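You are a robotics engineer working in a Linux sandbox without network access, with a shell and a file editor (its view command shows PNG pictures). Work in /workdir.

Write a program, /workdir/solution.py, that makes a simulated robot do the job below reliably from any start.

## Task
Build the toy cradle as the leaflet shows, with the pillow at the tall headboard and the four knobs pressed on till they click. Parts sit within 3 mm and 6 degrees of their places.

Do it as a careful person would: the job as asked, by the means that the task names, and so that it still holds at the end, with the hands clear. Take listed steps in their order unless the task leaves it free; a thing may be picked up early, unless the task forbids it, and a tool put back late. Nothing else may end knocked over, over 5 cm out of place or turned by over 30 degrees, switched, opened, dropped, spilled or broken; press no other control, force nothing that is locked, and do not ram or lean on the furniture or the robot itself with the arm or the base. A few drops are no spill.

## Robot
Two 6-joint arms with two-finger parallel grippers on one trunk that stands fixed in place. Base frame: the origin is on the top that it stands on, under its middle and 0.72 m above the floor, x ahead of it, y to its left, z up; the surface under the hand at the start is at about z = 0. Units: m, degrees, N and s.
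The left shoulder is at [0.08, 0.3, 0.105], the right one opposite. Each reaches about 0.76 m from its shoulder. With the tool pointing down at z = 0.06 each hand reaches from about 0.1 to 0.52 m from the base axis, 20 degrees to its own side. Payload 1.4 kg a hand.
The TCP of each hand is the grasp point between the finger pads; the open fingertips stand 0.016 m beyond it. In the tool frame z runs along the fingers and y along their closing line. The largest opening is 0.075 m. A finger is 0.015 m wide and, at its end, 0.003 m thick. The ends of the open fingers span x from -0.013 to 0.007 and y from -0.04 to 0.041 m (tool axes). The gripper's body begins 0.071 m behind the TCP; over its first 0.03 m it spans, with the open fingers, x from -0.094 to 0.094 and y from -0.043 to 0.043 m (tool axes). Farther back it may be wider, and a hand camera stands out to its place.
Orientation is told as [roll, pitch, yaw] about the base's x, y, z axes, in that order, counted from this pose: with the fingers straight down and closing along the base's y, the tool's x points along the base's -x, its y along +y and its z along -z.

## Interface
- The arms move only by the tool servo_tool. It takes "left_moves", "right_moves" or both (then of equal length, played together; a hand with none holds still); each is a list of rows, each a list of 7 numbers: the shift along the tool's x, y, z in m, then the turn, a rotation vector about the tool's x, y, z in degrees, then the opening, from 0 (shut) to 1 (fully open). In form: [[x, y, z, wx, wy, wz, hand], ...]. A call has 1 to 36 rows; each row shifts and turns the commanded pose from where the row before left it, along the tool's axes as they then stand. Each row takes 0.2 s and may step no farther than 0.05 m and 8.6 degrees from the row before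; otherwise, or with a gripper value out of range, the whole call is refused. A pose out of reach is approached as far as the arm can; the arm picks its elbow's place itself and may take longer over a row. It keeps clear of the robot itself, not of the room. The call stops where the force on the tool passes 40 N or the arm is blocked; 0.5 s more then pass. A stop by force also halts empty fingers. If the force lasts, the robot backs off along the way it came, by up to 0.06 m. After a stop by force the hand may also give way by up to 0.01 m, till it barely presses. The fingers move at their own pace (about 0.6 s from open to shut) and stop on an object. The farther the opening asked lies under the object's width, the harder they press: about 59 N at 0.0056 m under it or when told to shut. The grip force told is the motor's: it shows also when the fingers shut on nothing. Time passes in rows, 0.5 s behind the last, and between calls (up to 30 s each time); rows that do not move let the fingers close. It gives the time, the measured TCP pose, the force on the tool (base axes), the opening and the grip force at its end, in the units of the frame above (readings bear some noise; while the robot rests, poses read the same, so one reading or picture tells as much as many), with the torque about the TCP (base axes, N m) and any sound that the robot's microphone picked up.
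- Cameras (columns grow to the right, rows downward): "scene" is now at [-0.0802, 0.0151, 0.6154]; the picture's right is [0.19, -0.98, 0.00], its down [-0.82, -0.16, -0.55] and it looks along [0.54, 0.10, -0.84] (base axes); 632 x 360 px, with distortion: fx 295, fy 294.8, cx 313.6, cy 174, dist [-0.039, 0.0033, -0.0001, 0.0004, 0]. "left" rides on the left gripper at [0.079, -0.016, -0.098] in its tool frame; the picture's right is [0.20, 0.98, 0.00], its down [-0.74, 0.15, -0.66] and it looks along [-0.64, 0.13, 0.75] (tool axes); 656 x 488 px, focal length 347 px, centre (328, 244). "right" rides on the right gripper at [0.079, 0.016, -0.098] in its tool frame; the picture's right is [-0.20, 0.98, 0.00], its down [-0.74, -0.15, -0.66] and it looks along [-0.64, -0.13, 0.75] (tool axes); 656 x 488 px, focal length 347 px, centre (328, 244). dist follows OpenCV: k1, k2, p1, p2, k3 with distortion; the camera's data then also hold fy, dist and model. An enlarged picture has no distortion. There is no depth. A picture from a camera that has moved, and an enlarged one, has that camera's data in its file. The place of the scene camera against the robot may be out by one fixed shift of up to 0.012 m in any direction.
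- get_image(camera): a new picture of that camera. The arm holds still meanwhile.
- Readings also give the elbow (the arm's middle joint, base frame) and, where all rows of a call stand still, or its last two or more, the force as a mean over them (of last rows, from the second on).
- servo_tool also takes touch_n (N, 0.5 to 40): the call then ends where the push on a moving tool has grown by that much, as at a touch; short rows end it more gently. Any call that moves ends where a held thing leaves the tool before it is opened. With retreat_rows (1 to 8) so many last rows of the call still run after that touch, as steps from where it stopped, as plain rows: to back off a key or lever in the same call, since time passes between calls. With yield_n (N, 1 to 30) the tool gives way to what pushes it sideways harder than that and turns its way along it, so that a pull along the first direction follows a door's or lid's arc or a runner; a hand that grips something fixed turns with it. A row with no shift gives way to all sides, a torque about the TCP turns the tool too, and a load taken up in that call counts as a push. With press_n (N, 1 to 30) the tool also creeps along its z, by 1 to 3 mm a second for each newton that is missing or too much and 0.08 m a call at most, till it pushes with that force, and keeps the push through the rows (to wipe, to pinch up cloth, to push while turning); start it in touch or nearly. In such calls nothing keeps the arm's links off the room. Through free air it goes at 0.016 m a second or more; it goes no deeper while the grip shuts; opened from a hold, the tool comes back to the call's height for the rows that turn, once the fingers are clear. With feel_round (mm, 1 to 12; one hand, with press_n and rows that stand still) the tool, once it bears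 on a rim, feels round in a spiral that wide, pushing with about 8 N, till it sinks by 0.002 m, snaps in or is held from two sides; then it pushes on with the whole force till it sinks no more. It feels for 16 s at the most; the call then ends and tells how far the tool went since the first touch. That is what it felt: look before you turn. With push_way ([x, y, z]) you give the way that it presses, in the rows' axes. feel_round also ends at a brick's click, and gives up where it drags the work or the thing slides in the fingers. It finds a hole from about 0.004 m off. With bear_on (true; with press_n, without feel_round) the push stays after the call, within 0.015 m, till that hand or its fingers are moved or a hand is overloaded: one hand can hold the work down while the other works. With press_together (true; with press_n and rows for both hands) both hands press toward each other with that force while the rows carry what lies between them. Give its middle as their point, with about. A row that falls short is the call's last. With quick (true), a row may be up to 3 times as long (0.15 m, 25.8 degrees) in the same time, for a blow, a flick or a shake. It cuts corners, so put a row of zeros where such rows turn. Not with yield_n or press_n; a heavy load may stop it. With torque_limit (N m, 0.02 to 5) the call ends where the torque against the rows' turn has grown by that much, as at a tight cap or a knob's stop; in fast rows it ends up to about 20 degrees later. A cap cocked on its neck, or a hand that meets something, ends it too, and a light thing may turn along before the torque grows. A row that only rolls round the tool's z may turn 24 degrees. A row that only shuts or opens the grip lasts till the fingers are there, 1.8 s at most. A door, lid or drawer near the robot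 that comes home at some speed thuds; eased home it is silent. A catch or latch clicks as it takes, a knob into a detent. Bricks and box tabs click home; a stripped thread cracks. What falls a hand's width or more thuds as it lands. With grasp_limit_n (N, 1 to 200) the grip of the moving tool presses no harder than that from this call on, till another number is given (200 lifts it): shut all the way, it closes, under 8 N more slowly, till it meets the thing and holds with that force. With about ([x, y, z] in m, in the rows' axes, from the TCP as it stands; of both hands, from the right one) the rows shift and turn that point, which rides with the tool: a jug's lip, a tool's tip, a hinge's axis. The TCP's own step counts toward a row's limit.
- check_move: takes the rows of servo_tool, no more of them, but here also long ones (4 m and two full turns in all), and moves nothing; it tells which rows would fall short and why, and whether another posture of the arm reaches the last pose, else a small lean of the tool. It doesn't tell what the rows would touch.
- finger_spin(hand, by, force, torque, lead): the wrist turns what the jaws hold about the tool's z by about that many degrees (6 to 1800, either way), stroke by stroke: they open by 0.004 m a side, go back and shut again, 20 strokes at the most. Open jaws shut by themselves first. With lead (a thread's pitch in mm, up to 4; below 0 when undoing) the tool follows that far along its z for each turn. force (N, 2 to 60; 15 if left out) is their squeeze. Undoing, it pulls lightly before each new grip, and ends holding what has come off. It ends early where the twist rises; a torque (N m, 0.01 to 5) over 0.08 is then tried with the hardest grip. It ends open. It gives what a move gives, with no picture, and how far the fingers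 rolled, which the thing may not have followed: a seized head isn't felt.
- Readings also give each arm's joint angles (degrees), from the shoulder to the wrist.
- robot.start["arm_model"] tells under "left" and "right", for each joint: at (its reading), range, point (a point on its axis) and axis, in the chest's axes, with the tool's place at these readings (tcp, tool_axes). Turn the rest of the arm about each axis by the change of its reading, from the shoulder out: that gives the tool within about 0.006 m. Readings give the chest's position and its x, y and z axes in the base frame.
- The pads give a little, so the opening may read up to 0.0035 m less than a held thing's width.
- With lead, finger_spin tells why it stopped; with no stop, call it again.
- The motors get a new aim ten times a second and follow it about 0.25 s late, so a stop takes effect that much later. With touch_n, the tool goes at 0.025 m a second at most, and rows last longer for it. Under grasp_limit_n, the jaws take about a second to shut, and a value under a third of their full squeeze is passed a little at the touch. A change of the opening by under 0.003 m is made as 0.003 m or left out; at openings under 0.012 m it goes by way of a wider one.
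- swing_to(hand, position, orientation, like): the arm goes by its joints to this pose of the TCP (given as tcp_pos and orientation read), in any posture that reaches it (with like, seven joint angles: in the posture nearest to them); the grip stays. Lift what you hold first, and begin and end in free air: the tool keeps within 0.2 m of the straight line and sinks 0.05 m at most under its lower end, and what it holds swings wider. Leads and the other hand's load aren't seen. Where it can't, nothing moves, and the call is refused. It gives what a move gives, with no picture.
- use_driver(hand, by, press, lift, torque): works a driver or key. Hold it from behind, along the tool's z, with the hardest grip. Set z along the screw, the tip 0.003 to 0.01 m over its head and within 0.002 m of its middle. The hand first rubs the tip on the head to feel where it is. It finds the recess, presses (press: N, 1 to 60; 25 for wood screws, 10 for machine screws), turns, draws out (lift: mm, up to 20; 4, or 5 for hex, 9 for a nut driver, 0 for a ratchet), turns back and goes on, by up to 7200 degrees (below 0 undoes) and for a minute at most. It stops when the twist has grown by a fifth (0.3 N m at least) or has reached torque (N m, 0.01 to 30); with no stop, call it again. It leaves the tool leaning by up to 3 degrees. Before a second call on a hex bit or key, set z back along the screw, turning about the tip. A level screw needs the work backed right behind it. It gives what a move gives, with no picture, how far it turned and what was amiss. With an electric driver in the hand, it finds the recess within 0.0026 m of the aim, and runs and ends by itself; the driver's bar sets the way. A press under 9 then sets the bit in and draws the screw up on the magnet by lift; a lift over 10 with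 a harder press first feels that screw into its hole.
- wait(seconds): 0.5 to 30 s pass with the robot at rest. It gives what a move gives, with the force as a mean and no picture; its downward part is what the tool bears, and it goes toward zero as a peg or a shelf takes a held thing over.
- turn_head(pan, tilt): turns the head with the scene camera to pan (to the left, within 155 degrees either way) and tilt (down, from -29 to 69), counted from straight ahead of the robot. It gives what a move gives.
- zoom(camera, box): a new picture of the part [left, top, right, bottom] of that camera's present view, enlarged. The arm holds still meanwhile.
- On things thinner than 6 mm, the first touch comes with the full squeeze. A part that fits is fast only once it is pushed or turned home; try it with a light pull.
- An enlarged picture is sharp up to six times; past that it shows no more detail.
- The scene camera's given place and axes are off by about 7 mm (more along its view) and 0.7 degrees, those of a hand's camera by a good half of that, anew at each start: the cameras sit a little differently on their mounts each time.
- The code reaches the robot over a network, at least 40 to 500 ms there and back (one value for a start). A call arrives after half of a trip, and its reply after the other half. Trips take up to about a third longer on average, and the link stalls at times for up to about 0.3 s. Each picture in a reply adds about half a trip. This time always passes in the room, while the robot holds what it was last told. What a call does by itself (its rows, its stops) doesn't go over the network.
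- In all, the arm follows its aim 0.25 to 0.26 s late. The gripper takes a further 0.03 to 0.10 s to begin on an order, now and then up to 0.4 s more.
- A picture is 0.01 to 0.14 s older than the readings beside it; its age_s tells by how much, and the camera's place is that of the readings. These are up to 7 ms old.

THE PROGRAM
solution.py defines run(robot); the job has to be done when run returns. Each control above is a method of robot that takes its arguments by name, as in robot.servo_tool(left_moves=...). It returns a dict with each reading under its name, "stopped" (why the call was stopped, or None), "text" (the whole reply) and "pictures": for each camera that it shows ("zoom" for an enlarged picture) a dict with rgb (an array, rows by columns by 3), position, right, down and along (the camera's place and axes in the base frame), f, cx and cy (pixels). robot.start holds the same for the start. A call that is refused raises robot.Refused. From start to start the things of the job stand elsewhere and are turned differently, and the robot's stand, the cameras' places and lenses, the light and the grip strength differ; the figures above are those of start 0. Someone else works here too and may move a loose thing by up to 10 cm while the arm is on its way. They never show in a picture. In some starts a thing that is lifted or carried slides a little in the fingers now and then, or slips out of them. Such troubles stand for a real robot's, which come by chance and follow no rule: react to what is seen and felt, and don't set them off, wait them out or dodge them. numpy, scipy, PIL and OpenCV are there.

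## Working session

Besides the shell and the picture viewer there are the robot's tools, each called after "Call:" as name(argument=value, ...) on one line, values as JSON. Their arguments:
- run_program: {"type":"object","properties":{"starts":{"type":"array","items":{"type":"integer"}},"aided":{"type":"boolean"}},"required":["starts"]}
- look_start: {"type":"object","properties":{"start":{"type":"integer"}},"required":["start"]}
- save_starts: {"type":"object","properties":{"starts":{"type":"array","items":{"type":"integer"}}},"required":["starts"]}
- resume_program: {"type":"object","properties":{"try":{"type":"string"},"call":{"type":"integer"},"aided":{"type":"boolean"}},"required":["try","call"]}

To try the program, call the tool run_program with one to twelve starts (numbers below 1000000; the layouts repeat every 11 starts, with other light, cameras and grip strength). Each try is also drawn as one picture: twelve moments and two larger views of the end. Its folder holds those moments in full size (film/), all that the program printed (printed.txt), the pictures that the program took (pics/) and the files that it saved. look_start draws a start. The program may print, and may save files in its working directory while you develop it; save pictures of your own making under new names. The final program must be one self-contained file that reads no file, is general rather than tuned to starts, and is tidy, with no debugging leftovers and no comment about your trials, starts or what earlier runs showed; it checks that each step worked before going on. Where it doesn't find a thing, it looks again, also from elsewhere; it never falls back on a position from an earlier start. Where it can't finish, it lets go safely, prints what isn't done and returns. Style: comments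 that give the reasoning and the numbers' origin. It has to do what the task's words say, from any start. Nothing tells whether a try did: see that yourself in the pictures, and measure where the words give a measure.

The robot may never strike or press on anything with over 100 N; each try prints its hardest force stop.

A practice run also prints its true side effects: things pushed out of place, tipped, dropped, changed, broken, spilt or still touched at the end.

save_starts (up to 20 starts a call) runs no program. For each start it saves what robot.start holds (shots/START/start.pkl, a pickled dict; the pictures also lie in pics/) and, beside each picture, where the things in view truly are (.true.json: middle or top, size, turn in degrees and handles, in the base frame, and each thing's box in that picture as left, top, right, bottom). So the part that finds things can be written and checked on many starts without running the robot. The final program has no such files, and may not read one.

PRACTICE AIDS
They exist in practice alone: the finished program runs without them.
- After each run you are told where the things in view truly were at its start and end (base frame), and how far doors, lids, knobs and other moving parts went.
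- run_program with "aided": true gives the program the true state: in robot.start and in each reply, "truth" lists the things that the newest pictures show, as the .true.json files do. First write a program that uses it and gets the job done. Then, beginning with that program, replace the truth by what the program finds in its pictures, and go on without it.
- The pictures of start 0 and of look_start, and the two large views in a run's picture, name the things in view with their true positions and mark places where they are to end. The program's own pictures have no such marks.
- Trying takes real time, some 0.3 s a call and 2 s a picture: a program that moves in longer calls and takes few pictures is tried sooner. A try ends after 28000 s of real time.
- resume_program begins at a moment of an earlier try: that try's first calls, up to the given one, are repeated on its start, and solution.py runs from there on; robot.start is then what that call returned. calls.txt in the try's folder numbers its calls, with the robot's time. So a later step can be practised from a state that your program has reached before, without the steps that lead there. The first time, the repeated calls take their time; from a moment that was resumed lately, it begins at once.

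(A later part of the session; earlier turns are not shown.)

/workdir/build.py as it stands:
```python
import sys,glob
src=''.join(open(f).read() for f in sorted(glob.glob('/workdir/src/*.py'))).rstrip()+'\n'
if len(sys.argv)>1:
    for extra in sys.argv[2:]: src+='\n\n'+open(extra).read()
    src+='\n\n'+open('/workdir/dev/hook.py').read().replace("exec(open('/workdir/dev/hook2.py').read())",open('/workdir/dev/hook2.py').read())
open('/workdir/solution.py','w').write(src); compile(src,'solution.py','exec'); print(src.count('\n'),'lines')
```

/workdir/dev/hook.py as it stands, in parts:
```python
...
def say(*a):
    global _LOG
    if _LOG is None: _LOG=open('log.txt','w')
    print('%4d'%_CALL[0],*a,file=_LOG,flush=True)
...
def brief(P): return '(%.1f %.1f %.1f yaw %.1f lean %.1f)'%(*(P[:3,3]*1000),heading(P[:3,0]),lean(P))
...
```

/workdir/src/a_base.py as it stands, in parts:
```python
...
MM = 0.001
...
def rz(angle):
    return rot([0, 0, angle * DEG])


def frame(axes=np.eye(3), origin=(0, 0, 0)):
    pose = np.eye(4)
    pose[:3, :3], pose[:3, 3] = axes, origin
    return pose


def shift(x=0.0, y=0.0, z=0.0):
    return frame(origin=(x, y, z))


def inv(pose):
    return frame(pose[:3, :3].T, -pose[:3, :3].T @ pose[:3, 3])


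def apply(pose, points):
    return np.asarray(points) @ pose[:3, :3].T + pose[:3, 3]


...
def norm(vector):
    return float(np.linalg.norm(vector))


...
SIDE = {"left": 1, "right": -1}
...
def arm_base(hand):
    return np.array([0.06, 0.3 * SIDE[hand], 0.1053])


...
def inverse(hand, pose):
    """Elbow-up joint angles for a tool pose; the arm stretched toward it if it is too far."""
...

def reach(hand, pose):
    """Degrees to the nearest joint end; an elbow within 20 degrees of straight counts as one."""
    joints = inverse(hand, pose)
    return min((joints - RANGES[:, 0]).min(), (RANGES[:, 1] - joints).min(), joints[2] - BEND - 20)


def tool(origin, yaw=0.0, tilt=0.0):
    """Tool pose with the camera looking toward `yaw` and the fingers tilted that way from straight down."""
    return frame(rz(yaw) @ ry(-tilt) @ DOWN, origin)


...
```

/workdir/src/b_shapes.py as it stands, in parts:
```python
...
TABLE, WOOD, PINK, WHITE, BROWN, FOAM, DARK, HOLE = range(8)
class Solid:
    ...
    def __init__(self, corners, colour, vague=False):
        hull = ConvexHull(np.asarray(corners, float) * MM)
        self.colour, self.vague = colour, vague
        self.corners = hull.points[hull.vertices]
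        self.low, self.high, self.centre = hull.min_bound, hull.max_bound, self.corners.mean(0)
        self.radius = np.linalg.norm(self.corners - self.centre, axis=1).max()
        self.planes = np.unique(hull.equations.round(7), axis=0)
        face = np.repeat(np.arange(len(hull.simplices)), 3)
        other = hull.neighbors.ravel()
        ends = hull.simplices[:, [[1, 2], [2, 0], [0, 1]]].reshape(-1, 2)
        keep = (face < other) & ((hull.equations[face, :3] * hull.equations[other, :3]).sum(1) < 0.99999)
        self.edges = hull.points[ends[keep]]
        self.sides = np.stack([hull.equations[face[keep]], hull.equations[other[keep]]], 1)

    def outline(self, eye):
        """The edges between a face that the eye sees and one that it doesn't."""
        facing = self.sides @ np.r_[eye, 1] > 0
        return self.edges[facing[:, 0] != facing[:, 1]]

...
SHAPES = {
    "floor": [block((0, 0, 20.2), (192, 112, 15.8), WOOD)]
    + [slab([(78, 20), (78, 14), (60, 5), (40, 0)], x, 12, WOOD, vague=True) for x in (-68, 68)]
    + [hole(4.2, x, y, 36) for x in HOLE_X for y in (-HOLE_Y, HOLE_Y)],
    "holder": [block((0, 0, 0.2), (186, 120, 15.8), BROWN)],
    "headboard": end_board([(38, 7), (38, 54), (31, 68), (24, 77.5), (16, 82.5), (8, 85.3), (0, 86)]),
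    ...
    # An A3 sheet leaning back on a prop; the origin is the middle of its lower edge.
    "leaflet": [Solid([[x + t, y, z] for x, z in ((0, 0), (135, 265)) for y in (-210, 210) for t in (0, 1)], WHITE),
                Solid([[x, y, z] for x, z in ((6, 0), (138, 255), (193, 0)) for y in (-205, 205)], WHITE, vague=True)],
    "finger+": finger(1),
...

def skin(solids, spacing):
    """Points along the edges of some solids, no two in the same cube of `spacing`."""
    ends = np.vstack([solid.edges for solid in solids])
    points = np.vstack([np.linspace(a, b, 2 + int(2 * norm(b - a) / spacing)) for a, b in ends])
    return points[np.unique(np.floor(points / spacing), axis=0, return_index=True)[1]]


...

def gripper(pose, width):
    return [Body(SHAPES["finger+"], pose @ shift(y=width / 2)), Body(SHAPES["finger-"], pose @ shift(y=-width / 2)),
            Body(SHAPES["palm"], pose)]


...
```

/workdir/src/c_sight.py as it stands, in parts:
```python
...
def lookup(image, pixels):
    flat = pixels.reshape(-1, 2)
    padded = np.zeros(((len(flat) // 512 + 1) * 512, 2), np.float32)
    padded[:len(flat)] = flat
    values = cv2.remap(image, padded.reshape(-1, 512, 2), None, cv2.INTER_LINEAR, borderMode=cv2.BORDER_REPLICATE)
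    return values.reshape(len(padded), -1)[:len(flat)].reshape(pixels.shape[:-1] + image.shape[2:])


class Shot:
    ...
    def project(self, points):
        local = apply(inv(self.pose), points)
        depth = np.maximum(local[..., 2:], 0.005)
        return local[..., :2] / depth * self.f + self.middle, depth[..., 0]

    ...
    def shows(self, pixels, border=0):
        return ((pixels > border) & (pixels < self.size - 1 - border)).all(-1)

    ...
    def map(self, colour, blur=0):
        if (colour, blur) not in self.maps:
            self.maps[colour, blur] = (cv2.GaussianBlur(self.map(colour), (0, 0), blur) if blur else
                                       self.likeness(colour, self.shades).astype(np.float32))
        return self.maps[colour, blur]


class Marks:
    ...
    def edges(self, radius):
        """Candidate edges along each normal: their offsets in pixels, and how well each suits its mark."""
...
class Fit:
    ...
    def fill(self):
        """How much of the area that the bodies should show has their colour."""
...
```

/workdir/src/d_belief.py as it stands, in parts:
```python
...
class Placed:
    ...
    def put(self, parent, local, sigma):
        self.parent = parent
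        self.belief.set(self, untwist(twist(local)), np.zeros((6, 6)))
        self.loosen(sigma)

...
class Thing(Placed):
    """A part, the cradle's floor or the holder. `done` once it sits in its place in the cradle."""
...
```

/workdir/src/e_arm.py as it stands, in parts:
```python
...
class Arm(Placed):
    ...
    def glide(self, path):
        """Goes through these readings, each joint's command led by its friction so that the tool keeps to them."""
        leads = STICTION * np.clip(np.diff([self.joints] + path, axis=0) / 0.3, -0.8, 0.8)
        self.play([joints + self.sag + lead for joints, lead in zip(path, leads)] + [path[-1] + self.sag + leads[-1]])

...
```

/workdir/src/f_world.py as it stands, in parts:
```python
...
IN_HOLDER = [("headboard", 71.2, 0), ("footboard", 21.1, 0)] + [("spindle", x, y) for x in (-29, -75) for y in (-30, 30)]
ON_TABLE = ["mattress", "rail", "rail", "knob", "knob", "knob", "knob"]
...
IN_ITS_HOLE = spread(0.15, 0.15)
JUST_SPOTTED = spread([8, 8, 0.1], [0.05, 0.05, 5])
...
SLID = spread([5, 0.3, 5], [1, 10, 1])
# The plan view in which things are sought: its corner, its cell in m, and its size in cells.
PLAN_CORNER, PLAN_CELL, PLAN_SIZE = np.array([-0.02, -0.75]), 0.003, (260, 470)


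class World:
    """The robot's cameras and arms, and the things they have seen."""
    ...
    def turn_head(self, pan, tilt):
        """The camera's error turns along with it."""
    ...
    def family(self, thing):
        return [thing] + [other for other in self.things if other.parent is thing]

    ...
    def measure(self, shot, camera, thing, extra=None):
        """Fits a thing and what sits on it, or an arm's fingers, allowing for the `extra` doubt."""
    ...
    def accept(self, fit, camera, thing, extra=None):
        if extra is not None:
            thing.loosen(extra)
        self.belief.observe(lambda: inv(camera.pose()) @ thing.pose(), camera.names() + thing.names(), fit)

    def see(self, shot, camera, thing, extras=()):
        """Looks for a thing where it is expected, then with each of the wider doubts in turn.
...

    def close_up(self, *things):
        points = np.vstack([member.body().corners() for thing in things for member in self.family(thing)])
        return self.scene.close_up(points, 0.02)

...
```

```bash
cd /workdir; python3 - <<'E'
import re
def sub(f,a,b):
    s=open(f).read(); assert s.count(a)==1,(f,a,s.count(a)); open(f,'w').write(s.replace(a,b))
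sub('src/a_base.py','''def reach(hand, pose):
    """Degrees to the nearest joint end; an elbow within 20 degrees of straight counts as one."""
    joints = inverse(hand, pose)
    return''','''def leeway(joints):
    """Degrees to the nearest joint end; an elbow within 20 degrees of straight counts as one."""
    return''')
sub('src/b_shapes.py','''((0, 0), (135, 265)) for y''','''((0, 0), (154, 258)) for y''')
sub('src/b_shapes.py','''((6, 0), (138, 255), (193, 0))''','''((6, 0), (156, 250), (193, 0))''')
sub('src/b_shapes.py','''        self.sides = np.stack([hull.equations[face[keep]], hull.equations[other[keep]]], 1)
''','''        self.sides = np.stack([hull.equations[face[keep]], hull.equations[other[keep]]], 1)
        # Points along the edges, about 4 mm apart (more on large pieces), to test for collisions.
        spacing = max(4 * MM, self.radius / 15)
        points = np.vstack([np.linspace(a, b, 2 + int(2 * norm(b - a) / spacing)) for a, b in self.edges])
        self.skin = points[np.unique(np.floor(points / spacing), axis=0, return_index=True)[1]]
''')
s=open('src/b_shapes.py').read()
a=s.index('def skin('); b=s.index('def gripper(')
s=s[:a]+'''def skin(bodies):
    return np.vstack([apply(body.pose, solid.skin) for body in bodies for solid in body.solids if solid.colour != HOLE])


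def clearance(points, bodies, enough):
    """The least distance from the points to the bodies, up to `enough`."""
    for body in bodies:
        corners = body.corners()
        close = points[((points > corners.min(0) - enough) & (points < corners.max(0) + enough)).all(1)]
        own = apply(inv(body.pose), close)
        for solid in body.solids if len(own) else []:
            near = own[((own > solid.low - enough) & (own < solid.high + enough)).all(1)]
            if len(near) and solid.colour != HOLE:
                enough = min(enough, solid.gap(near).min())
        if enough < 0:
            break
    return enough


class Obstacles:
    def __init__(self, bodies):
        self.bodies, self.points = bodies, skin(bodies)

    def gap(self, load, poses, enough):
        """How near some bodies in the tool's frame come to the obstacles over these tool poses.

        Edges are tried against solids both ways round, as a peg can pierce a face between its edges.
        """
        own = skin(load)
        moved = np.vstack([apply(pose, own) for pose in poses])
        enough = clearance(moved, self.bodies, enough)
        near = self.points[((self.points > moved.min(0) - enough) & (self.points < moved.max(0) + enough)).all(1)]
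        return enough if enough < 0 else clearance(np.vstack([apply(inv(pose), near) for pose in poses]), load, enough)


'''+s[b:]
open('src/b_shapes.py','w').write(s)

s=open('src/f_world.py').read()
a=s.index('    def close_up(self, *things)')
s=s[:a]+'''    def close_up(self, camera, *things):
        points = np.vstack([member.body().corners() for thing in things for member in self.family(thing)])
        return camera.close_up(points, 0.02)

    def plan_view(self, shot, colour, height):
        """A colour's map as seen from above, at some height, without what known things hide."""
        pixels, depth = shot.project(np.dstack([PLAN, np.full(PLAN.shape[:2], height)]))
        image = shot.map(colour).copy()
        for thing in self.things:
            for solid in thing.body().solids:
                corners, ahead = shot.project(apply(thing.pose(), solid.corners))
                if ahead.min() > 0.02:
                    cv2.fillConvexPoly(image, cv2.convexHull(corners.clip(-9999, 9999).round().astype(np.int32)), 0)
        return lookup(image, pixels) * shot.shows(pixels) * (depth > 0.02)

    def guesses(self, shot, kind, rest, count):
        """The poses, turned about the vertical from `rest`, where a shape's colours stand out most."""
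        patches = {}
        for solid in SHAPES[kind]:
            if not solid.vague and solid.colour != HOLE:
                # Of the leaflet, only the lower part has the table to both sides.
                patches.setdefault(solid.colour, []).append(
                    apply(rest, solid.corners) * ([0.7, 1, 0] if kind == "leaflet" else 1))
        views = {colour: self.plan_view(shot, colour, np.vstack(patch)[:, 2].max() * 0.8) for colour, patch in patches.items()}
        table = self.plan_view(shot, TABLE, 0)
        half = 6 + int(np.linalg.norm(np.vstack(sum(patches.values(), []))[:, :2], axis=1).max() / PLAN_CELL)
        best, best_yaw = np.full(table.shape, -1.0), np.zeros(table.shape)
        for yaw in range(0, 360, 6):
            masks = {colour: np.zeros((2 * half + 1,) * 2, np.uint8) for colour in patches}
            for colour, patch in patches.items():
                for corners in patch:
                    cells = ((corners @ rz(yaw).T)[:, 1::-1] / PLAN_CELL + half) * 16
                    cv2.fillConvexPoly(masks[colour], cv2.convexHull(cells.astype(np.int32)), 1, shift=4)
            whole = np.maximum.reduce(list(masks.values()))
            ring = cv2.dilate(whole, np.ones((9, 9))) - cv2.dilate(whole, np.ones((3, 3)))
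            score = 0.3 * cv2.filter2D(table, -1, ring / ring.sum(dtype=np.float32))
            for colour, mask in masks.items():
                score += cv2.filter2D(views[colour], -1, (mask / mask.sum() - ring / ring.sum()).astype(np.float32)) / len(masks)
            best_yaw[score > best] = yaw
            best = np.maximum(best, score)
        found = []
        for _ in range(count):
            cell = np.unravel_index(best.argmax(), best.shape)
            found.append((best[cell], frame(rz(best_yaw[cell]), (*PLAN[cell], 0)) @ rest))
            cv2.circle(best, (int(cell[1]), int(cell[0])), max(7, half // 3), -1, -1)
        return found

    def add(self, kind, parent=None, local=np.eye(4), sigma=JUST_SPOTTED):
        self.things.append(Thing(self.belief, kind, parent, local, sigma))
        return self.things[-1]

    def confirm(self, camera, thing, poses, shot=None):
        """Tries a thing at some guessed poses near each other, in one enlarged picture."""
        trials = []
        for pose in poses:
            thing.put(None, pose, JUST_SPOTTED)
            shot = shot or self.close_up(camera, thing)
            fit = self.measure(shot, camera, thing)
            trials.append((min(fit.support, fit.fill()) * (len(fit.marks) >= 20), fit, pose))
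        score, fit, pose = max(trials, key=lambda trial: trial[0])
        if score < 0.62:
            return False
        thing.put(None, pose, JUST_SPOTTED)
        self.accept(fit, camera, thing)
        return True

    def seek(self, camera, overview, thing):
        """Finds a thing that stands on the table anew, with all that sits on it."""
        group = self.family(thing)
        self.things = [other for other in self.things if other not in group]
        overview.pose = camera.pose()
        guesses = self.guesses(overview, thing.kind, np.eye(4), 4)
        self.things += group
        for score, pose in guesses:
            turns = (0, 180) if len(group) > 1 else (0,)
            if score > 0.25 and self.confirm(camera, thing, [pose @ frame(rz(turn)) for turn in turns],
                                             overview if thing.kind == "leaflet" else None):
                return True
        self.things = [other for other in self.things if other not in group]
        return False


'''
s=s.replace('''# The plan view in which things are sought: its corner, its cell in m, and its size in cells.
PLAN_CORNER, PLAN_CELL, PLAN_SIZE = np.array([-0.02, -0.75]), 0.003, (260, 470)
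''','''# The grid on the table in which things are sought.
PLAN_CELL = 0.003
PLAN = np.stack(np.mgrid[-0.02:0.76:PLAN_CELL, -0.75:0.75:PLAN_CELL], -1)
''')
open('src/f_world.py','w').write(s)
E
cat > dev/x_survey.py <<'E'
def run(robot):
    w=World(robot); w.turn_head(0,55)
    for arm in w.arms:
        w.see(arm.camera.whole(),arm.camera,arm)
        s=SIDE[arm.hand]; q=arm.joints.copy(); q[1]-=12
        park=inverse(arm.hand,tool((0.06,s*0.56,0.2),s*90,20)); mid=park.copy(); mid[0]=q[0]
        arm.glide([q,mid,park])
    o=w.scene.whole()
    def find(cam,o,kinds):
        miss=[]
        for kind in kinds:
            t=w.add(kind)
            if kind=='holder':
                for k,x,y in IN_HOLDER: w.add(k,t,shift(x*MM,y*MM,0.016),IN_ITS_HOLE)
            if not w.seek(cam,o,t): miss.append(kind)
        return miss
    miss=find(w.scene,o,['floor','leaflet','leaflet','holder']+ON_TABLE)
    arm=w.arms[1]
    arm.glide([inverse('right',tool(arm_base('right')*[1,1,0]+rz(-70)@[0.18,0,0.16],-70,0))])
    miss=find(arm.camera,arm.camera.whole(),[m for m in miss if m!='leaflet'])
    for t in w.things: say('AT',t.kind,brief(t.pose()))
    _p.dump([(t.kind,t.pose()) for t in w.things],open('things.pkl','wb'))
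    print(miss)
E
python3 build.py dev dev/x_survey.py
```

```text
1096 lines
```

Call:
run_program(starts=[0,1,2,3,4,5,6,7,8,9,10], aided=true)

```text
start 0: the program crashed; ended at 12 s after 8 calls; force stops 0; side effects: none; picture: runs/013_start0/film.png
truly, at the start (base frame, m): cradle floor middle [0.342, 0.091, 0.018], turned -1.0 degrees; headboard middle [0.299, 0.378, 0.054], turned -103.0 degrees; footboard middle [0.288, 0.33, 0.053], turned -103.0 degrees; spindle middle [0.248, 0.287, 0.048], turned -103.0 degrees; spindle middle [0.306, 0.274, 0.048], turned -103.0 degrees; spindle middle [0.238, 0.243, 0.048], turned -103.0 degrees; spindle middle [0.296, 0.229, 0.048], turned -103.0 degrees; cradle mattress middle [0.378, -0.371, 0.013], turned -5.0 degrees; cradle rail middle [0.163, 0.007, 0.005], turned 52.0 degrees; cradle rail middle [0.197, -0.204, 0.005], turned 67.0 degrees; cradle knob middle [0.367, -0.189, 0.012], turned 168.0 degrees; cradle knob middle [0.314, -0.223, 0.012], turned -59.0 degrees; cradle knob middle [0.427, -0.188, 0.012], turned 143.0 degrees; cradle knob middle [0.322, -0.271, 0.012], turned -168.0 degrees; peg holder middle [0.283, 0.309, 0.008], turned -103.0 degrees; soother middle [0.438, 0.44, 0.015], turned -90.0 degrees
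truly, at the end (base frame, m): cradle floor middle [0.342, 0.091, 0.018], turned -1.0 degrees; headboard middle [0.299, 0.378, 0.054], turned -103.0 degrees; footboard middle [0.288, 0.33, 0.053], turned -103.0 degrees; spindle middle [0.248, 0.287, 0.048], turned -103.0 degrees; spindle middle [0.306, 0.274, 0.048], turned -103.0 degrees; spindle middle [0.238, 0.243, 0.048], turned -103.0 degrees; spindle middle [0.296, 0.229, 0.048], turned -103.0 degrees; cradle mattress middle [0.378, -0.371, 0.013], turned -5.0 degrees; cradle rail middle [0.163, 0.007, 0.005], turned 52.0 degrees; cradle rail middle [0.197, -0.204, 0.005], turned 67.0 degrees; cradle knob middle [0.367, -0.189, 0.012], turned 168.0 degrees; cradle knob middle [0.314, -0.223, 0.012], turned -59.0 degrees; cradle knob middle [0.427, -0.188, 0.012], turned 143.0 degrees; cradle knob middle [0.322, -0.271, 0.012], turned -168.0 degrees; right doll leg middle [0.27, 0.505, 0.016], turned -90.0 degrees; left doll leg middle [0.346, 0.505, 0.016], turned -90.0 degrees
Traceback (most recent call last):
  File "solution.py", line 1095, in run
    try: _run(_Spy(robot))
         ~~~~^^^^^^^^^^^^^
  File "solution.py", line 1035, in run
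    miss=find(w.scene,o,['floor','leaflet','leaflet','holder']+ON_TABLE)
  File "solution.py", line 1033, in find
    if not w.seek(cam,o,t): miss.append(kind)
           ~~~~~~^^^^^^^^^
  File "solution.py", line 1068, in g
    if after: after(r,*a,**k)
              ~~~~~^^^^^^^^^^
  File "solution.py", line 1077, in <lambda>
    _wrap(World,'seek',lambda r,w,o,t,*a,**k: say('seek',t.kind,r,brief(t.pose())))
                                                         ^^^^^^
AttributeError: 'Shot' object has no attribute 'kind'

start 1: the program crashed; ended at 12 s after 8 calls; force stops 0; side effects: none; picture: runs/013_start1/film.png
truly, at the start (base frame, m): cradle floor middle [0.273, -0.191, 0.018], turned 0.0 degrees; headboard middle [0.206, 0.078, 0.054], turned -122.0 degrees; footboard middle [0.179, 0.036, 0.053], turned -122.0 degrees; spindle middle [0.127, 0.01, 0.048], turned -122.0 degrees; spindle middle [0.177, -0.023, 0.048], turned -122.0 degrees; spindle middle [0.102, -0.029, 0.048], turned -122.0 degrees; spindle middle [0.152, -0.061, 0.048], turned -122.0 degrees; cradle mattress middle [0.59, -0.474, 0.013], turned -7.0 degrees; cradle rail middle [0.415, -0.138, 0.005], turned 97.0 degrees; cradle rail middle [0.262, -0.396, 0.005], turned 9.0 degrees; cradle knob middle [0.337, -0.343, 0.012], turned -24.0 degrees; cradle knob middle [0.391, -0.42, 0.012], turned 62.0 degrees; cradle knob middle [0.306, -0.533, 0.012], turned 37.0 degrees; steel weight middle [0.388, 0.28, 0.025], turned -90.0 degrees; steel weight middle [0.388, 0.32, 0.025], turned -90.0 degrees; voice drum middle [0.388, 0.235, 0.025], turned -90.0 degrees
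truly, at the end (base frame, m): cradle floor middle [0.273, -0.191, 0.018], turned 0.0 degrees; headboard middle [0.206, 0.078, 0.054], turned -122.0 degrees; footboard middle [0.179, 0.036, 0.053], turned -122.0 degrees; spindle middle [0.127, 0.01, 0.048], turned -122.0 degrees; spindle middle [0.177, -0.023, 0.048], turned -122.0 degrees; spindle middle [0.102, -0.029, 0.048], turned -122.0 degrees; spindle middle [0.152, -0.061, 0.048], turned -122.0 degrees; cradle mattress middle [0.59, -0.474, 0.013], turned -7.0 degrees; cradle rail middle [0.415, -0.138, 0.005], turned 97.0 degrees; cradle rail middle [0.262, -0.396, 0.005], turned 9.0 degrees; cradle knob middle [0.337, -0.343, 0.012], turned -24.0 degrees; cradle knob middle [0.391, -0.42, 0.012], turned 62.0 degrees; cradle knob middle [0.306, -0.533, 0.012], turned 37.0 degrees; cradle knob middle [0.262, -0.483, 0.012], turned -95.0 degrees; right doll leg middle [0.22, 0.255, 0.016], turned -90.0 degrees; left doll arm middle [0.405, 0.68, 0.009], turned -90.0 degrees
Traceback (most recent call last):
  File "solution.py", line 1095, in run
    try: _run(_Spy(robot))
         ~~~~^^^^^^^^^^^^^
  File "solution.py", line 1035, in run
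    miss=find(w.scene,o,['floor','leaflet','leaflet','holder']+ON_TABLE)
  File "solution.py", line 1033, in find
    if not w.seek(cam,o,t): miss.append(kind)
           ~~~~~~^^^^^^^^^
  File "solution.py", line 1068, in g
    if after: after(r,*a,**k)
              ~~~~~^^^^^^^^^^
  File "solution.py", line 1077, in <lambda>
    _wrap(World,'seek',lambda r,w,o,t,*a,**k: say('seek',t.kind,r,brief(t.pose())))
                                                         ^^^^^^
AttributeError: 'Shot' object has no attribute 'kind'

start 2: the program crashed; ended at 14 s after 8 calls; force stops 0; side effects: none; picture: runs/013_start2/film.png
truly, at the start (base frame, m): cradle floor middle [0.254, 0.09, 0.018], turned 168.0 degrees; headboard middle [0.35, 0.382, 0.054], turned -117.0 degrees; footboard middle [0.327, 0.337, 0.053], turned -117.0 degrees; spindle middle [0.278, 0.306, 0.048], turned -117.0 degrees; spindle middle [0.332, 0.279, 0.048], turned -117.0 degrees; spindle middle [0.257, 0.265, 0.048], turned -117.0 degrees; spindle middle [0.311, 0.238, 0.048], turned -117.0 degrees; cradle mattress middle [0.555, -0.224, 0.013], turned -161.0 degrees; cradle rail middle [0.168, -0.132, 0.005], turned -132.0 degrees; cradle rail middle [0.273, -0.125, 0.005], turned -90.0 degrees; cradle knob middle [0.377, -0.121, 0.012], turned 40.0 degrees; cradle knob middle [0.385, -0.165, 0.012], turned -118.0 degrees; cradle knob middle [0.325, -0.151, 0.012], turned -126.0 degrees; cradle knob middle [0.352, -0.238, 0.012], turned 15.0 degrees; peg holder middle [0.318, 0.318, 0.008], turned -117.0 degrees; soother middle [0.388, 0.49, 0.015], turned -90.0 degrees
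truly, at the end (base frame, m): cradle floor middle [0.254, 0.09, 0.018], turned 168.0 degrees; headboard middle [0.35, 0.382, 0.054], turned -117.0 degrees; footboard middle [0.327, 0.337, 0.053], turned -117.0 degrees; spindle middle [0.278, 0.306, 0.048], turned -117.0 degrees; spindle middle [0.332, 0.279, 0.048], turned -117.0 degrees; spindle middle [0.257, 0.265, 0.048], turned -117.0 degrees; spindle middle [0.311, 0.238, 0.048], turned -117.0 degrees; cradle mattress middle [0.555, -0.224, 0.013], turned -161.0 degrees; cradle rail middle [0.168, -0.132, 0.005], turned -132.0 degrees; cradle rail middle [0.273, -0.125, 0.005], turned -90.0 degrees; cradle knob middle [0.377, -0.121, 0.012], turned 40.0 degrees; cradle knob middle [0.385, -0.165, 0.012], turned -118.0 degrees; cradle knob middle [0.325, -0.151, 0.012], turned -126.0 degrees; cradle knob middle [0.352, -0.238, 0.012], turned 15.0 degrees; left doll leg middle [0.296, 0.555, 0.016], turned -90.0 degrees; voice drum middle [0.388, 0.535, 0.025], turned -90.0 degrees
Traceback (most recent call last):
  File "solution.py", line 1095, in run
    try: _run(_Spy(robot))
         ~~~~^^^^^^^^^^^^^
  File "solution.py", line 1035, in run
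    miss=find(w.scene,o,['floor','leaflet','leaflet','holder']+ON_TABLE)
  File "solution.py", line 1033, in find
    if not w.seek(cam,o,t): miss.append(kind)
           ~~~~~~^^^^^^^^^
  File "solution.py", line 1068, in g
    if after: after(r,*a,**k)
              ~~~~~^^^^^^^^^^
  File "solution.py", line 1077, in <lambda>
    _wrap(World,'seek',lambda r,w,o,t,*a,**k: say('seek',t.kind,r,brief(t.pose())))
                                                         ^^^^^^
AttributeError: 'Shot' object has no attribute 'kind'

start 3: the program crashed; ended at 12 s after 8 calls; force stops 0; side effects: none; picture: runs/013_start3/film.png
truly, at the start (base frame, m): cradle floor middle [0.26, 0.126, 0.018], turned -165.0 degrees; headboard middle [0.315, 0.417, 0.054], turned -111.0 degrees; footboard middle [0.297, 0.371, 0.053], turned -111.0 degrees; spindle middle [0.251, 0.335, 0.048], turned -111.0 degrees; spindle middle [0.307, 0.313, 0.048], turned -111.0 degrees; spindle middle [0.235, 0.292, 0.048], turned -111.0 degrees; spindle middle [0.291, 0.27, 0.048], turned -111.0 degrees; cradle mattress middle [0.528, -0.276, 0.013], turned -57.0 degrees; cradle rail middle [0.191, -0.129, 0.005], turned -114.0 degrees; cradle rail middle [0.453, -0.087, 0.005], turned -116.0 degrees; cradle knob middle [0.337, -0.108, 0.012], turned 158.0 degrees; cradle knob middle [0.336, -0.224, 0.012], turned -38.0 degrees; cradle knob middle [0.365, -0.164, 0.012], turned -60.0 degrees; cradle knob middle [0.292, -0.276, 0.012], turned 29.0 degrees; peg holder middle [0.29, 0.351, 0.008], turned -111.0 degrees; soother middle [0.438, 0.49, 0.015], turned -90.0 degrees
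truly, at the end (base frame, m): cradle floor middle [0.26, 0.126, 0.018], turned -165.0 degrees; headboard middle [0.315, 0.417, 0.054], turned -111.0 degrees; footboard middle [0.297, 0.371, 0.053], turned -111.0 degrees; spindle middle [0.251, 0.335, 0.048], turned -111.0 degrees; spindle middle [0.307, 0.313, 0.048], turned -111.0 degrees; spindle middle [0.235, 0.292, 0.048], turned -111.0 degrees; spindle middle [0.291, 0.27, 0.048], turned -111.0 degrees; cradle mattress middle [0.528, -0.276, 0.013], turned -57.0 degrees; cradle rail middle [0.191, -0.129, 0.005], turned -114.0 degrees; cradle rail middle [0.453, -0.087, 0.005], turned -116.0 degrees; cradle knob middle [0.337, -0.108, 0.012], turned 158.0 degrees; cradle knob middle [0.336, -0.224, 0.012], turned -38.0 degrees; cradle knob middle [0.365, -0.164, 0.012], turned -60.0 degrees; cradle knob middle [0.292, -0.276, 0.012], turned 29.0 degrees; right doll leg middle [0.27, 0.555, 0.016], turned -90.0 degrees; left doll leg middle [0.346, 0.555, 0.016], turned -90.0 degrees
Traceback (most recent call last):
  File "solution.py", line 1095, in run
    try: _run(_Spy(robot))
         ~~~~^^^^^^^^^^^^^
  File "solution.py", line 1035, in run
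    miss=find(w.scene,o,['floor','leaflet','leaflet','holder']+ON_TABLE)
  File "solution.py", line 1033, in find
    if not w.seek(cam,o,t): miss.append(kind)
           ~~~~~~^^^^^^^^^
  File "solution.py", line 1068, in g
    if after: after(r,*a,**k)
              ~~~~~^^^^^^^^^^
  File "solution.py", line 1077, in <lambda>
    _wrap(World,'seek',lambda r,w,o,t,*a,**k: say('seek',t.kind,r,brief(t.pose())))
                                                         ^^^^^^
AttributeError: 'Shot' object has no attribute 'kind'

start 4: the program crashed; ended at 16 s after 8 calls; force stops 0; side effects: none; picture: runs/013_start4/film.png
truly, at the start (base frame, m): cradle floor middle [0.361, 0.079, 0.018], turned 6.0 degrees; headboard middle [0.365, 0.357, 0.054], turned -111.0 degrees; footboard middle [0.348, 0.311, 0.053], turned -111.0 degrees; spindle middle [0.302, 0.275, 0.048], turned -111.0 degrees; spindle middle [0.358, 0.253, 0.048], turned -111.0 degrees; spindle middle [0.285, 0.232, 0.048], turned -111.0 degrees; spindle middle [0.341, 0.21, 0.048], turned -111.0 degrees; cradle mattress middle [0.507, -0.267, 0.013], turned -6.0 degrees; cradle rail middle [0.188, 0.197, 0.005], turned 86.0 degrees; cradle rail middle [0.2, -0.13, 0.005], turned -31.0 degrees; cradle knob middle [0.338, -0.135, 0.012], turned -52.0 degrees; cradle knob middle [0.319, -0.177, 0.012], turned 21.0 degrees; cradle knob middle [0.386, -0.255, 0.012], turned 111.0 degrees; cradle knob middle [0.242, -0.3, 0.012], turned 84.0 degrees; peg holder middle [0.34, 0.291, 0.008], turned -111.0 degrees; soother middle [0.388, 0.49, 0.015], turned -90.0 degrees
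truly, at the end (base frame, m): cradle floor middle [0.361, 0.079, 0.018], turned 6.0 degrees; headboard middle [0.365, 0.357, 0.054], turned -111.0 degrees; footboard middle [0.348, 0.311, 0.053], turned -111.0 degrees; spindle middle [0.302, 0.275, 0.048], turned -111.0 degrees; spindle middle [0.358, 0.253, 0.048], turned -111.0 degrees; spindle middle [0.285, 0.232, 0.048], turned -111.0 degrees; spindle middle [0.341, 0.21, 0.048], turned -111.0 degrees; cradle mattress middle [0.507, -0.267, 0.013], turned -6.0 degrees; cradle rail middle [0.188, 0.197, 0.005], turned 86.0 degrees; cradle rail middle [0.2, -0.13, 0.005], turned -31.0 degrees; cradle knob middle [0.338, -0.135, 0.012], turned -52.0 degrees; cradle knob middle [0.319, -0.177, 0.012], turned 21.0 degrees; cradle knob middle [0.386, -0.255, 0.012], turned 111.0 degrees; cradle knob middle [0.242, -0.3, 0.012], turned 84.0 degrees; left doll leg middle [0.296, 0.555, 0.016], turned -90.0 degrees; voice drum middle [0.388, 0.535, 0.025], turned -90.0 degrees
Traceback (most recent call last):
  File "solution.py", line 1095, in run
    try: _run(_Spy(robot))
         ~~~~^^^^^^^^^^^^^
  File "solution.py", line 1035, in run
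    miss=find(w.scene,o,['floor','leaflet','leaflet','holder']+ON_TABLE)
  File "solution.py", line 1033, in find
    if not w.seek(cam,o,t): miss.append(kind)
           ~~~~~~^^^^^^^^^
  File "solution.py", line 1068, in g
    if after: after(r,*a,**k)
              ~~~~~^^^^^^^^^^
  File "solution.py", line 1077, in <lambda>
    _wrap(World,'seek',lambda r,w,o,t,*a,**k: say('seek',t.kind,r,brief(t.pose())))
                                                         ^^^^^^
AttributeError: 'Shot' object has no attribute 'kind'

start 5: the program crashed; ended at 12 s after 8 calls; force stops 0; side effects: none; picture: runs/013_start5/film.png
truly, at the start (base frame, m): cradle floor middle [0.397, -0.28, 0.018], turned 0.0 degrees; headboard middle [0.299, 0.153, 0.054], turned -126.0 degrees; footboard middle [0.27, 0.112, 0.053], turned -126.0 degrees; spindle middle [0.216, 0.089, 0.048], turned -126.0 degrees; spindle middle [0.265, 0.054, 0.048], turned -126.0 degrees; spindle middle [0.19, 0.052, 0.048], turned -126.0 degrees; spindle middle [0.238, 0.017, 0.048], turned -126.0 degrees; cradle mattress middle [0.472, -0.543, 0.013], turned -21.0 degrees; cradle rail middle [0.316, -0.064, 0.005], turned 168.0 degrees; cradle rail middle [0.218, -0.304, 0.005], turned -70.0 degrees; cradle knob middle [0.359, -0.409, 0.012], turned 109.0 degrees; cradle knob middle [0.26, -0.464, 0.012], turned -87.0 degrees; cradle knob middle [0.341, -0.498, 0.012], turned 76.0 degrees; voice drum middle [0.438, 0.285, 0.025], turned -90.0 degrees; steel weight middle [0.438, 0.33, 0.025], turned -90.0 degrees; left doll leg middle [0.346, 0.305, 0.016], turned -90.0 degrees
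truly, at the end (base frame, m): cradle floor middle [0.397, -0.28, 0.018], turned 0.0 degrees; headboard middle [0.299, 0.153, 0.054], turned -126.0 degrees; footboard middle [0.27, 0.112, 0.053], turned -126.0 degrees; spindle middle [0.216, 0.089, 0.048], turned -126.0 degrees; spindle middle [0.265, 0.054, 0.048], turned -126.0 degrees; spindle middle [0.19, 0.052, 0.048], turned -126.0 degrees; spindle middle [0.238, 0.017, 0.048], turned -126.0 degrees; cradle mattress middle [0.472, -0.543, 0.013], turned -21.0 degrees; cradle rail middle [0.316, -0.064, 0.005], turned 168.0 degrees; cradle rail middle [0.218, -0.304, 0.005], turned -70.0 degrees; cradle knob middle [0.359, -0.409, 0.012], turned 109.0 degrees; cradle knob middle [0.26, -0.464, 0.012], turned -87.0 degrees; cradle knob middle [0.341, -0.498, 0.012], turned 76.0 degrees; doll head middle [0.278, 0.725, 0.03], turned -90.0 degrees; right doll leg middle [0.27, 0.305, 0.016], turned -90.0 degrees; doll back middle [0.278, 0.825, 0.012], turned -90.0 degrees
Traceback (most recent call last):
  File "solution.py", line 1095, in run
    try: _run(_Spy(robot))
         ~~~~^^^^^^^^^^^^^
  File "solution.py", line 1035, in run
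    miss=find(w.scene,o,['floor','leaflet','leaflet','holder']+ON_TABLE)
  File "solution.py", line 1033, in find
    if not w.seek(cam,o,t): miss.append(kind)
           ~~~~~~^^^^^^^^^
  File "solution.py", line 1068, in g
    if after: after(r,*a,**k)
              ~~~~~^^^^^^^^^^
  File "solution.py", line 1077, in <lambda>
    _wrap(World,'seek',lambda r,w,o,t,*a,**k: say('seek',t.kind,r,brief(t.pose())))
                                                         ^^^^^^
AttributeError: 'Shot' object has no attribute 'kind'

start 6: the program crashed; ended at 13 s after 8 calls; force stops 0; side effects: none; picture: runs/013_start6/film.png
truly, at the start (base frame, m): cradle floor middle [0.308, 0.108, 0.018], turned -90.0 degrees; headboard middle [0.311, 0.393, 0.054], turned -118.0 degrees; footboard middle [0.287, 0.349, 0.053], turned -118.0 degrees; spindle middle [0.237, 0.319, 0.048], turned -118.0 degrees; spindle middle [0.291, 0.291, 0.048], turned -118.0 degrees; spindle middle [0.216, 0.278, 0.048], turned -118.0 degrees; spindle middle [0.269, 0.25, 0.048], turned -118.0 degrees; cradle mattress middle [0.522, -0.249, 0.013], turned -92.0 degrees; cradle rail middle [0.432, 0.037, 0.005], turned 78.0 degrees; cradle rail middle [0.161, -0.013, 0.005], turned -113.0 degrees; cradle knob middle [0.234, -0.12, 0.012], turned -142.0 degrees; cradle knob middle [0.363, -0.12, 0.012], turned 3.0 degrees; cradle knob middle [0.35, -0.246, 0.012], turned -61.0 degrees; cradle knob middle [0.169, -0.261, 0.012], turned -28.0 degrees; peg holder middle [0.278, 0.33, 0.008], turned -118.0 degrees; soother middle [0.388, 0.49, 0.015], turned -90.0 degrees
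truly, at the end (base frame, m): cradle floor middle [0.308, 0.108, 0.018], turned -90.0 degrees; headboard middle [0.311, 0.393, 0.054], turned -118.0 degrees; footboard middle [0.287, 0.349, 0.053], turned -118.0 degrees; spindle middle [0.237, 0.319, 0.048], turned -118.0 degrees; spindle middle [0.291, 0.291, 0.048], turned -118.0 degrees; spindle middle [0.216, 0.278, 0.048], turned -118.0 degrees; spindle middle [0.269, 0.25, 0.048], turned -118.0 degrees; cradle mattress middle [0.522, -0.249, 0.013], turned -92.0 degrees; cradle rail middle [0.432, 0.037, 0.005], turned 78.0 degrees; cradle rail middle [0.161, -0.013, 0.005], turned -113.0 degrees; cradle knob middle [0.234, -0.12, 0.012], turned -142.0 degrees; cradle knob middle [0.363, -0.12, 0.012], turned 3.0 degrees; cradle knob middle [0.35, -0.246, 0.012], turned -61.0 degrees; cradle knob middle [0.169, -0.261, 0.012], turned -28.0 degrees; left doll leg middle [0.296, 0.555, 0.016], turned -90.0 degrees; peg holder middle [0.278, 0.33, 0.008], turned -118.0 degrees
Traceback (most recent call last):
  File "solution.py", line 1095, in run
    try: _run(_Spy(robot))
         ~~~~^^^^^^^^^^^^^
  File "solution.py", line 1035, in run
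    miss=find(w.scene,o,['floor','leaflet','leaflet','holder']+ON_TABLE)
  File "solution.py", line 1033, in find
    if not w.seek(cam,o,t): miss.append(kind)
           ~~~~~~^^^^^^^^^
  File "solution.py", line 1068, in g
    if after: after(r,*a,**k)
              ~~~~~^^^^^^^^^^
  File "solution.py", line 1077, in <lambda>
    _wrap(World,'seek',lambda r,w,o,t,*a,**k: say('seek',t.kind,r,brief(t.pose())))
                                                         ^^^^^^
AttributeError: 'Shot' object has no attribute 'kind'

start 7: the program crashed; ended at 12 s after 8 calls; force stops 0; side effects: none; picture: runs/013_start7/film.png
truly, at the start (base frame, m): cradle floor middle [0.287, -0.144, 0.018], turned 137.0 degrees; headboard middle [0.258, 0.171, 0.054], turned -87.0 degrees; footboard middle [0.261, 0.122, 0.053], turned -87.0 degrees; spindle middle [0.234, 0.07, 0.048], turned -87.0 degrees; spindle middle [0.294, 0.073, 0.048], turned -87.0 degrees; spindle middle [0.237, 0.024, 0.048], turned -87.0 degrees; spindle middle [0.297, 0.027, 0.048], turned -87.0 degrees; cradle mattress middle [0.495, -0.482, 0.013], turned -172.0 degrees; cradle rail middle [0.233, -0.375, 0.005], turned -102.0 degrees; cradle rail middle [0.319, -0.396, 0.005], turned -89.0 degrees; cradle knob middle [0.378, -0.304, 0.012], turned 34.0 degrees; cradle knob middle [0.4, -0.378, 0.012], turned 128.0 degrees; cradle knob middle [0.149, -0.445, 0.012], turned -116.0 degrees; cradle knob middle [0.245, -0.554, 0.012], turned 78.0 degrees; voice drum middle [0.438, 0.285, 0.025], turned -90.0 degrees; steel weight middle [0.438, 0.33, 0.025], turned -90.0 degrees
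truly, at the end (base frame, m): cradle floor middle [0.287, -0.144, 0.018], turned 137.0 degrees; headboard middle [0.258, 0.171, 0.054], turned -87.0 degrees; footboard middle [0.261, 0.122, 0.053], turned -87.0 degrees; spindle middle [0.234, 0.07, 0.048], turned -87.0 degrees; spindle middle [0.294, 0.073, 0.048], turned -87.0 degrees; spindle middle [0.237, 0.024, 0.048], turned -87.0 degrees; spindle middle [0.297, 0.027, 0.048], turned -87.0 degrees; cradle mattress middle [0.495, -0.482, 0.013], turned -172.0 degrees; cradle rail middle [0.233, -0.375, 0.005], turned -102.0 degrees; cradle rail middle [0.319, -0.396, 0.005], turned -89.0 degrees; cradle knob middle [0.378, -0.304, 0.012], turned 34.0 degrees; cradle knob middle [0.4, -0.378, 0.012], turned 128.0 degrees; doll head middle [0.278, 0.725, 0.03], turned -90.0 degrees; right doll leg middle [0.27, 0.305, 0.016], turned -90.0 degrees; left doll leg middle [0.346, 0.305, 0.016], turned -90.0 degrees
Traceback (most recent call last):
  File "solution.py", line 1095, in run
    try: _run(_Spy(robot))
         ~~~~^^^^^^^^^^^^^
  File "solution.py", line 1035, in run
    miss=find(w.scene,o,['floor','leaflet','leaflet','holder']+ON_TABLE)
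  File "solution.py", line 1033, in find
    if not w.seek(cam,o,t): miss.append(kind)
           ~~~~~~^^^^^^^^^
  File "solution.py", line 1068, in g
    if after: after(r,*a,**k)
              ~~~~~^^^^^^^^^^
  File "solution.py", line 1077, in <lambda>
    _wrap(World,'seek',lambda r,w,o,t,*a,**k: say('seek',t.kind,r,brief(t.pose())))
                                                         ^^^^^^
AttributeError: 'Shot' object has no attribute 'kind'

start 8: the program crashed; ended at 16 s after 8 calls; force stops 0; side effects: none; picture: runs/013_start8/film.png
truly, at the start (base frame, m): cradle floor middle [0.34, 0.11, 0.018], turned 92.0 degrees; headboard middle [0.335, 0.409, 0.054], turned -86.0 degrees; footboard middle [0.339, 0.359, 0.053], turned -86.0 degrees; spindle middle [0.312, 0.307, 0.048], turned -86.0 degrees; spindle middle [0.372, 0.311, 0.048], turned -86.0 degrees; spindle middle [0.315, 0.261, 0.048], turned -86.0 degrees; spindle middle [0.375, 0.265, 0.048], turned -86.0 degrees; cradle mattress middle [0.407, -0.217, 0.013], turned 118.0 degrees; cradle rail middle [0.116, 0.15, 0.005], turned 76.0 degrees; cradle rail middle [0.109, -0.07, 0.005], turned -83.0 degrees; cradle knob middle [0.171, -0.059, 0.012], turned 35.0 degrees; cradle knob middle [0.227, -0.192, 0.012], turned 55.0 degrees; cradle knob middle [0.295, -0.304, 0.012], turned 11.0 degrees; cradle knob middle [0.449, -0.331, 0.012], turned 127.0 degrees; peg holder middle [0.34, 0.338, 0.008], turned -86.0 degrees; soother middle [0.388, 0.49, 0.015], turned -90.0 degrees
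truly, at the end (base frame, m): cradle floor middle [0.34, 0.11, 0.018], turned 92.0 degrees; headboard middle [0.335, 0.409, 0.054], turned -86.0 degrees; footboard middle [0.339, 0.359, 0.053], turned -86.0 degrees; spindle middle [0.312, 0.307, 0.048], turned -86.0 degrees; spindle middle [0.372, 0.311, 0.048], turned -86.0 degrees; spindle middle [0.315, 0.261, 0.048], turned -86.0 degrees; spindle middle [0.375, 0.265, 0.048], turned -86.0 degrees; cradle mattress middle [0.407, -0.217, 0.013], turned 118.0 degrees; cradle rail middle [0.116, 0.15, 0.005], turned 76.0 degrees; cradle rail middle [0.109, -0.07, 0.005], turned -83.0 degrees; cradle knob middle [0.171, -0.059, 0.012], turned 35.0 degrees; cradle knob middle [0.227, -0.192, 0.012], turned 55.0 degrees; cradle knob middle [0.295, -0.304, 0.012], turned 11.0 degrees; cradle knob middle [0.449, -0.331, 0.012], turned 127.0 degrees; left doll leg middle [0.296, 0.555, 0.016], turned -90.0 degrees; steel weight middle [0.388, 0.58, 0.025], turned -90.0 degrees
Traceback (most recent call last):
  File "solution.py", line 1095, in run
    try: _run(_Spy(robot))
         ~~~~^^^^^^^^^^^^^
  File "solution.py", line 1035, in run
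    miss=find(w.scene,o,['floor','leaflet','leaflet','holder']+ON_TABLE)
  File "solution.py", line 1033, in find
    if not w.seek(cam,o,t): miss.append(kind)
           ~~~~~~^^^^^^^^^
  File "solution.py", line 1068, in g
    if after: after(r,*a,**k)
              ~~~~~^^^^^^^^^^
  File "solution.py", line 1077, in <lambda>
    _wrap(World,'seek',lambda r,w,o,t,*a,**k: say('seek',t.kind,r,brief(t.pose())))
                                                         ^^^^^^
AttributeError: 'Shot' object has no attribute 'kind'

start 9: the program crashed; ended at 14 s after 8 calls; force stops 0; side effects: none; picture: runs/013_start9/film.png
truly, at the start (base frame, m): cradle floor middle [0.334, 0.077, 0.018], turned 171.0 degrees; headboard middle [0.305, 0.368, 0.054], turned -86.0 degrees; footboard middle [0.308, 0.318, 0.053], turned -86.0 degrees; spindle middle [0.281, 0.266, 0.048], turned -86.0 degrees; spindle middle [0.341, 0.27, 0.048], turned -86.0 degrees; spindle middle [0.285, 0.22, 0.048], turned -86.0 degrees; spindle middle [0.344, 0.224, 0.048], turned -86.0 degrees; cradle mattress middle [0.602, -0.307, 0.013], turned -98.0 degrees; cradle rail middle [0.203, -0.214, 0.005], turned 72.0 degrees; cradle rail middle [0.368, -0.158, 0.005], turned -90.0 degrees; cradle knob middle [0.422, -0.211, 0.012], turned -32.0 degrees; cradle knob middle [0.513, -0.22, 0.012], turned 172.0 degrees; cradle knob middle [0.331, -0.364, 0.012], turned 137.0 degrees; cradle knob middle [0.399, -0.312, 0.012], turned 42.0 degrees; peg holder middle [0.309, 0.297, 0.008], turned -86.0 degrees; soother middle [0.438, 0.44, 0.015], turned -90.0 degrees
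truly, at the end (base frame, m): cradle floor middle [0.334, 0.077, 0.018], turned 171.0 degrees; headboard middle [0.305, 0.368, 0.054], turned -86.0 degrees; footboard middle [0.308, 0.318, 0.053], turned -86.0 degrees; spindle middle [0.281, 0.266, 0.048], turned -86.0 degrees; spindle middle [0.341, 0.27, 0.048], turned -86.0 degrees; spindle middle [0.285, 0.22, 0.048], turned -86.0 degrees; spindle middle [0.344, 0.224, 0.048], turned -86.0 degrees; cradle mattress middle [0.602, -0.307, 0.013], turned -98.0 degrees; cradle rail middle [0.203, -0.214, 0.005], turned 72.0 degrees; cradle rail middle [0.368, -0.158, 0.005], turned -90.0 degrees; cradle knob middle [0.422, -0.211, 0.012], turned -32.0 degrees; cradle knob middle [0.513, -0.22, 0.012], turned 172.0 degrees; cradle knob middle [0.331, -0.364, 0.012], turned 137.0 degrees; cradle knob middle [0.399, -0.312, 0.012], turned 42.0 degrees; right doll leg middle [0.27, 0.505, 0.016], turned -90.0 degrees; left doll leg middle [0.346, 0.505, 0.016], turned -90.0 degrees
Traceback (most recent call last):
  File "solution.py", line 1095, in run
    try: _run(_Spy(robot))
         ~~~~^^^^^^^^^^^^^
  File "solution.py", line 1035, in run
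    miss=find(w.scene,o,['floor','leaflet','leaflet','holder']+ON_TABLE)
  File "solution.py", line 1033, in find
    if not w.seek(cam,o,t): miss.append(kind)
           ~~~~~~^^^^^^^^^
  File "solution.py", line 1068, in g
    if after: after(r,*a,**k)
              ~~~~~^^^^^^^^^^
  File "solution.py", line 1077, in <lambda>
    _wrap(World,'seek',lambda r,w,o,t,*a,**k: say('seek',t.kind,r,brief(t.pose())))
                                                         ^^^^^^
AttributeError: 'Shot' object has no attribute 'kind'

start 10: the program crashed; ended at 14 s after 8 calls; force stops 0; side effects: none; picture: runs/013_start10/film.png
truly, at the start (base frame, m): cradle floor middle [0.201, 0.088, 0.018], turned -14.0 degrees; footboard middle [0.246, 0.376, 0.053], turned -68.0 degrees; spindle middle [0.237, 0.318, 0.048], turned -68.0 degrees; spindle middle [0.293, 0.341, 0.048], turned -68.0 degrees; spindle middle [0.255, 0.275, 0.048], turned -68.0 degrees; spindle middle [0.31, 0.298, 0.048], turned -68.0 degrees; cradle mattress middle [0.426, -0.136, 0.013], turned 94.0 degrees; cradle rail middle [0.228, -0.149, 0.005], turned -16.0 degrees; cradle rail middle [0.216, -0.061, 0.005], turned -16.0 degrees; cradle knob middle [0.421, 0.003, 0.012], turned -118.0 degrees; cradle knob middle [0.234, -0.219, 0.012], turned 11.0 degrees; cradle knob middle [0.458, -0.276, 0.012], turned -149.0 degrees; cradle knob middle [0.302, -0.326, 0.012], turned -142.0 degrees; peg holder middle [0.254, 0.356, 0.008], turned -68.0 degrees; soother middle [0.388, 0.49, 0.015], turned -90.0 degrees; parts holder middle [0.388, 0.555, 0.006], turned -90.0 degrees
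truly, at the end (base frame, m): cradle floor middle [0.201, 0.088, 0.018], turned -14.0 degrees; headboard middle [0.227, 0.422, 0.054], turned -68.0 degrees; footboard middle [0.246, 0.376, 0.053], turned -68.0 degrees; spindle middle [0.237, 0.318, 0.048], turned -68.0 degrees; spindle middle [0.293, 0.341, 0.048], turned -68.0 degrees; spindle middle [0.255, 0.275, 0.048], turned -68.0 degrees; spindle middle [0.31, 0.298, 0.048], turned -68.0 degrees; cradle mattress middle [0.426, -0.136, 0.013], turned 94.0 degrees; cradle rail middle [0.228, -0.149, 0.005], turned -16.0 degrees; cradle rail middle [0.216, -0.061, 0.005], turned -16.0 degrees; cradle knob middle [0.421, 0.003, 0.012], turned -118.0 degrees; cradle knob middle [0.234, -0.219, 0.012], turned 11.0 degrees; cradle knob middle [0.458, -0.276, 0.012], turned -149.0 degrees; cradle knob middle [0.302, -0.326, 0.012], turned -142.0 degrees; left doll leg middle [0.296, 0.555, 0.016], turned -90.0 degrees; peg holder middle [0.254, 0.356, 0.008], turned -68.0 degrees
Traceback (most recent call last):
  File "solution.py", line 1095, in run
    try: _run(_Spy(robot))
         ~~~~^^^^^^^^^^^^^
  File "solution.py", line 1035, in run
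    miss=find(w.scene,o,['floor','leaflet','leaflet','holder']+ON_TABLE)
  File "solution.py", line 1033, in find
    if not w.seek(cam,o,t): miss.append(kind)
           ~~~~~~^^^^^^^^^
  File "solution.py", line 1068, in g
    if after: after(r,*a,**k)
              ~~~~~^^^^^^^^^^
  File "solution.py", line 1077, in <lambda>
    _wrap(World,'seek',lambda r,w,o,t,*a,**k: say('seek',t.kind,r,brief(t.pose())))
                                                         ^^^^^^
AttributeError: 'Shot' object has no attribute 'kind'
```

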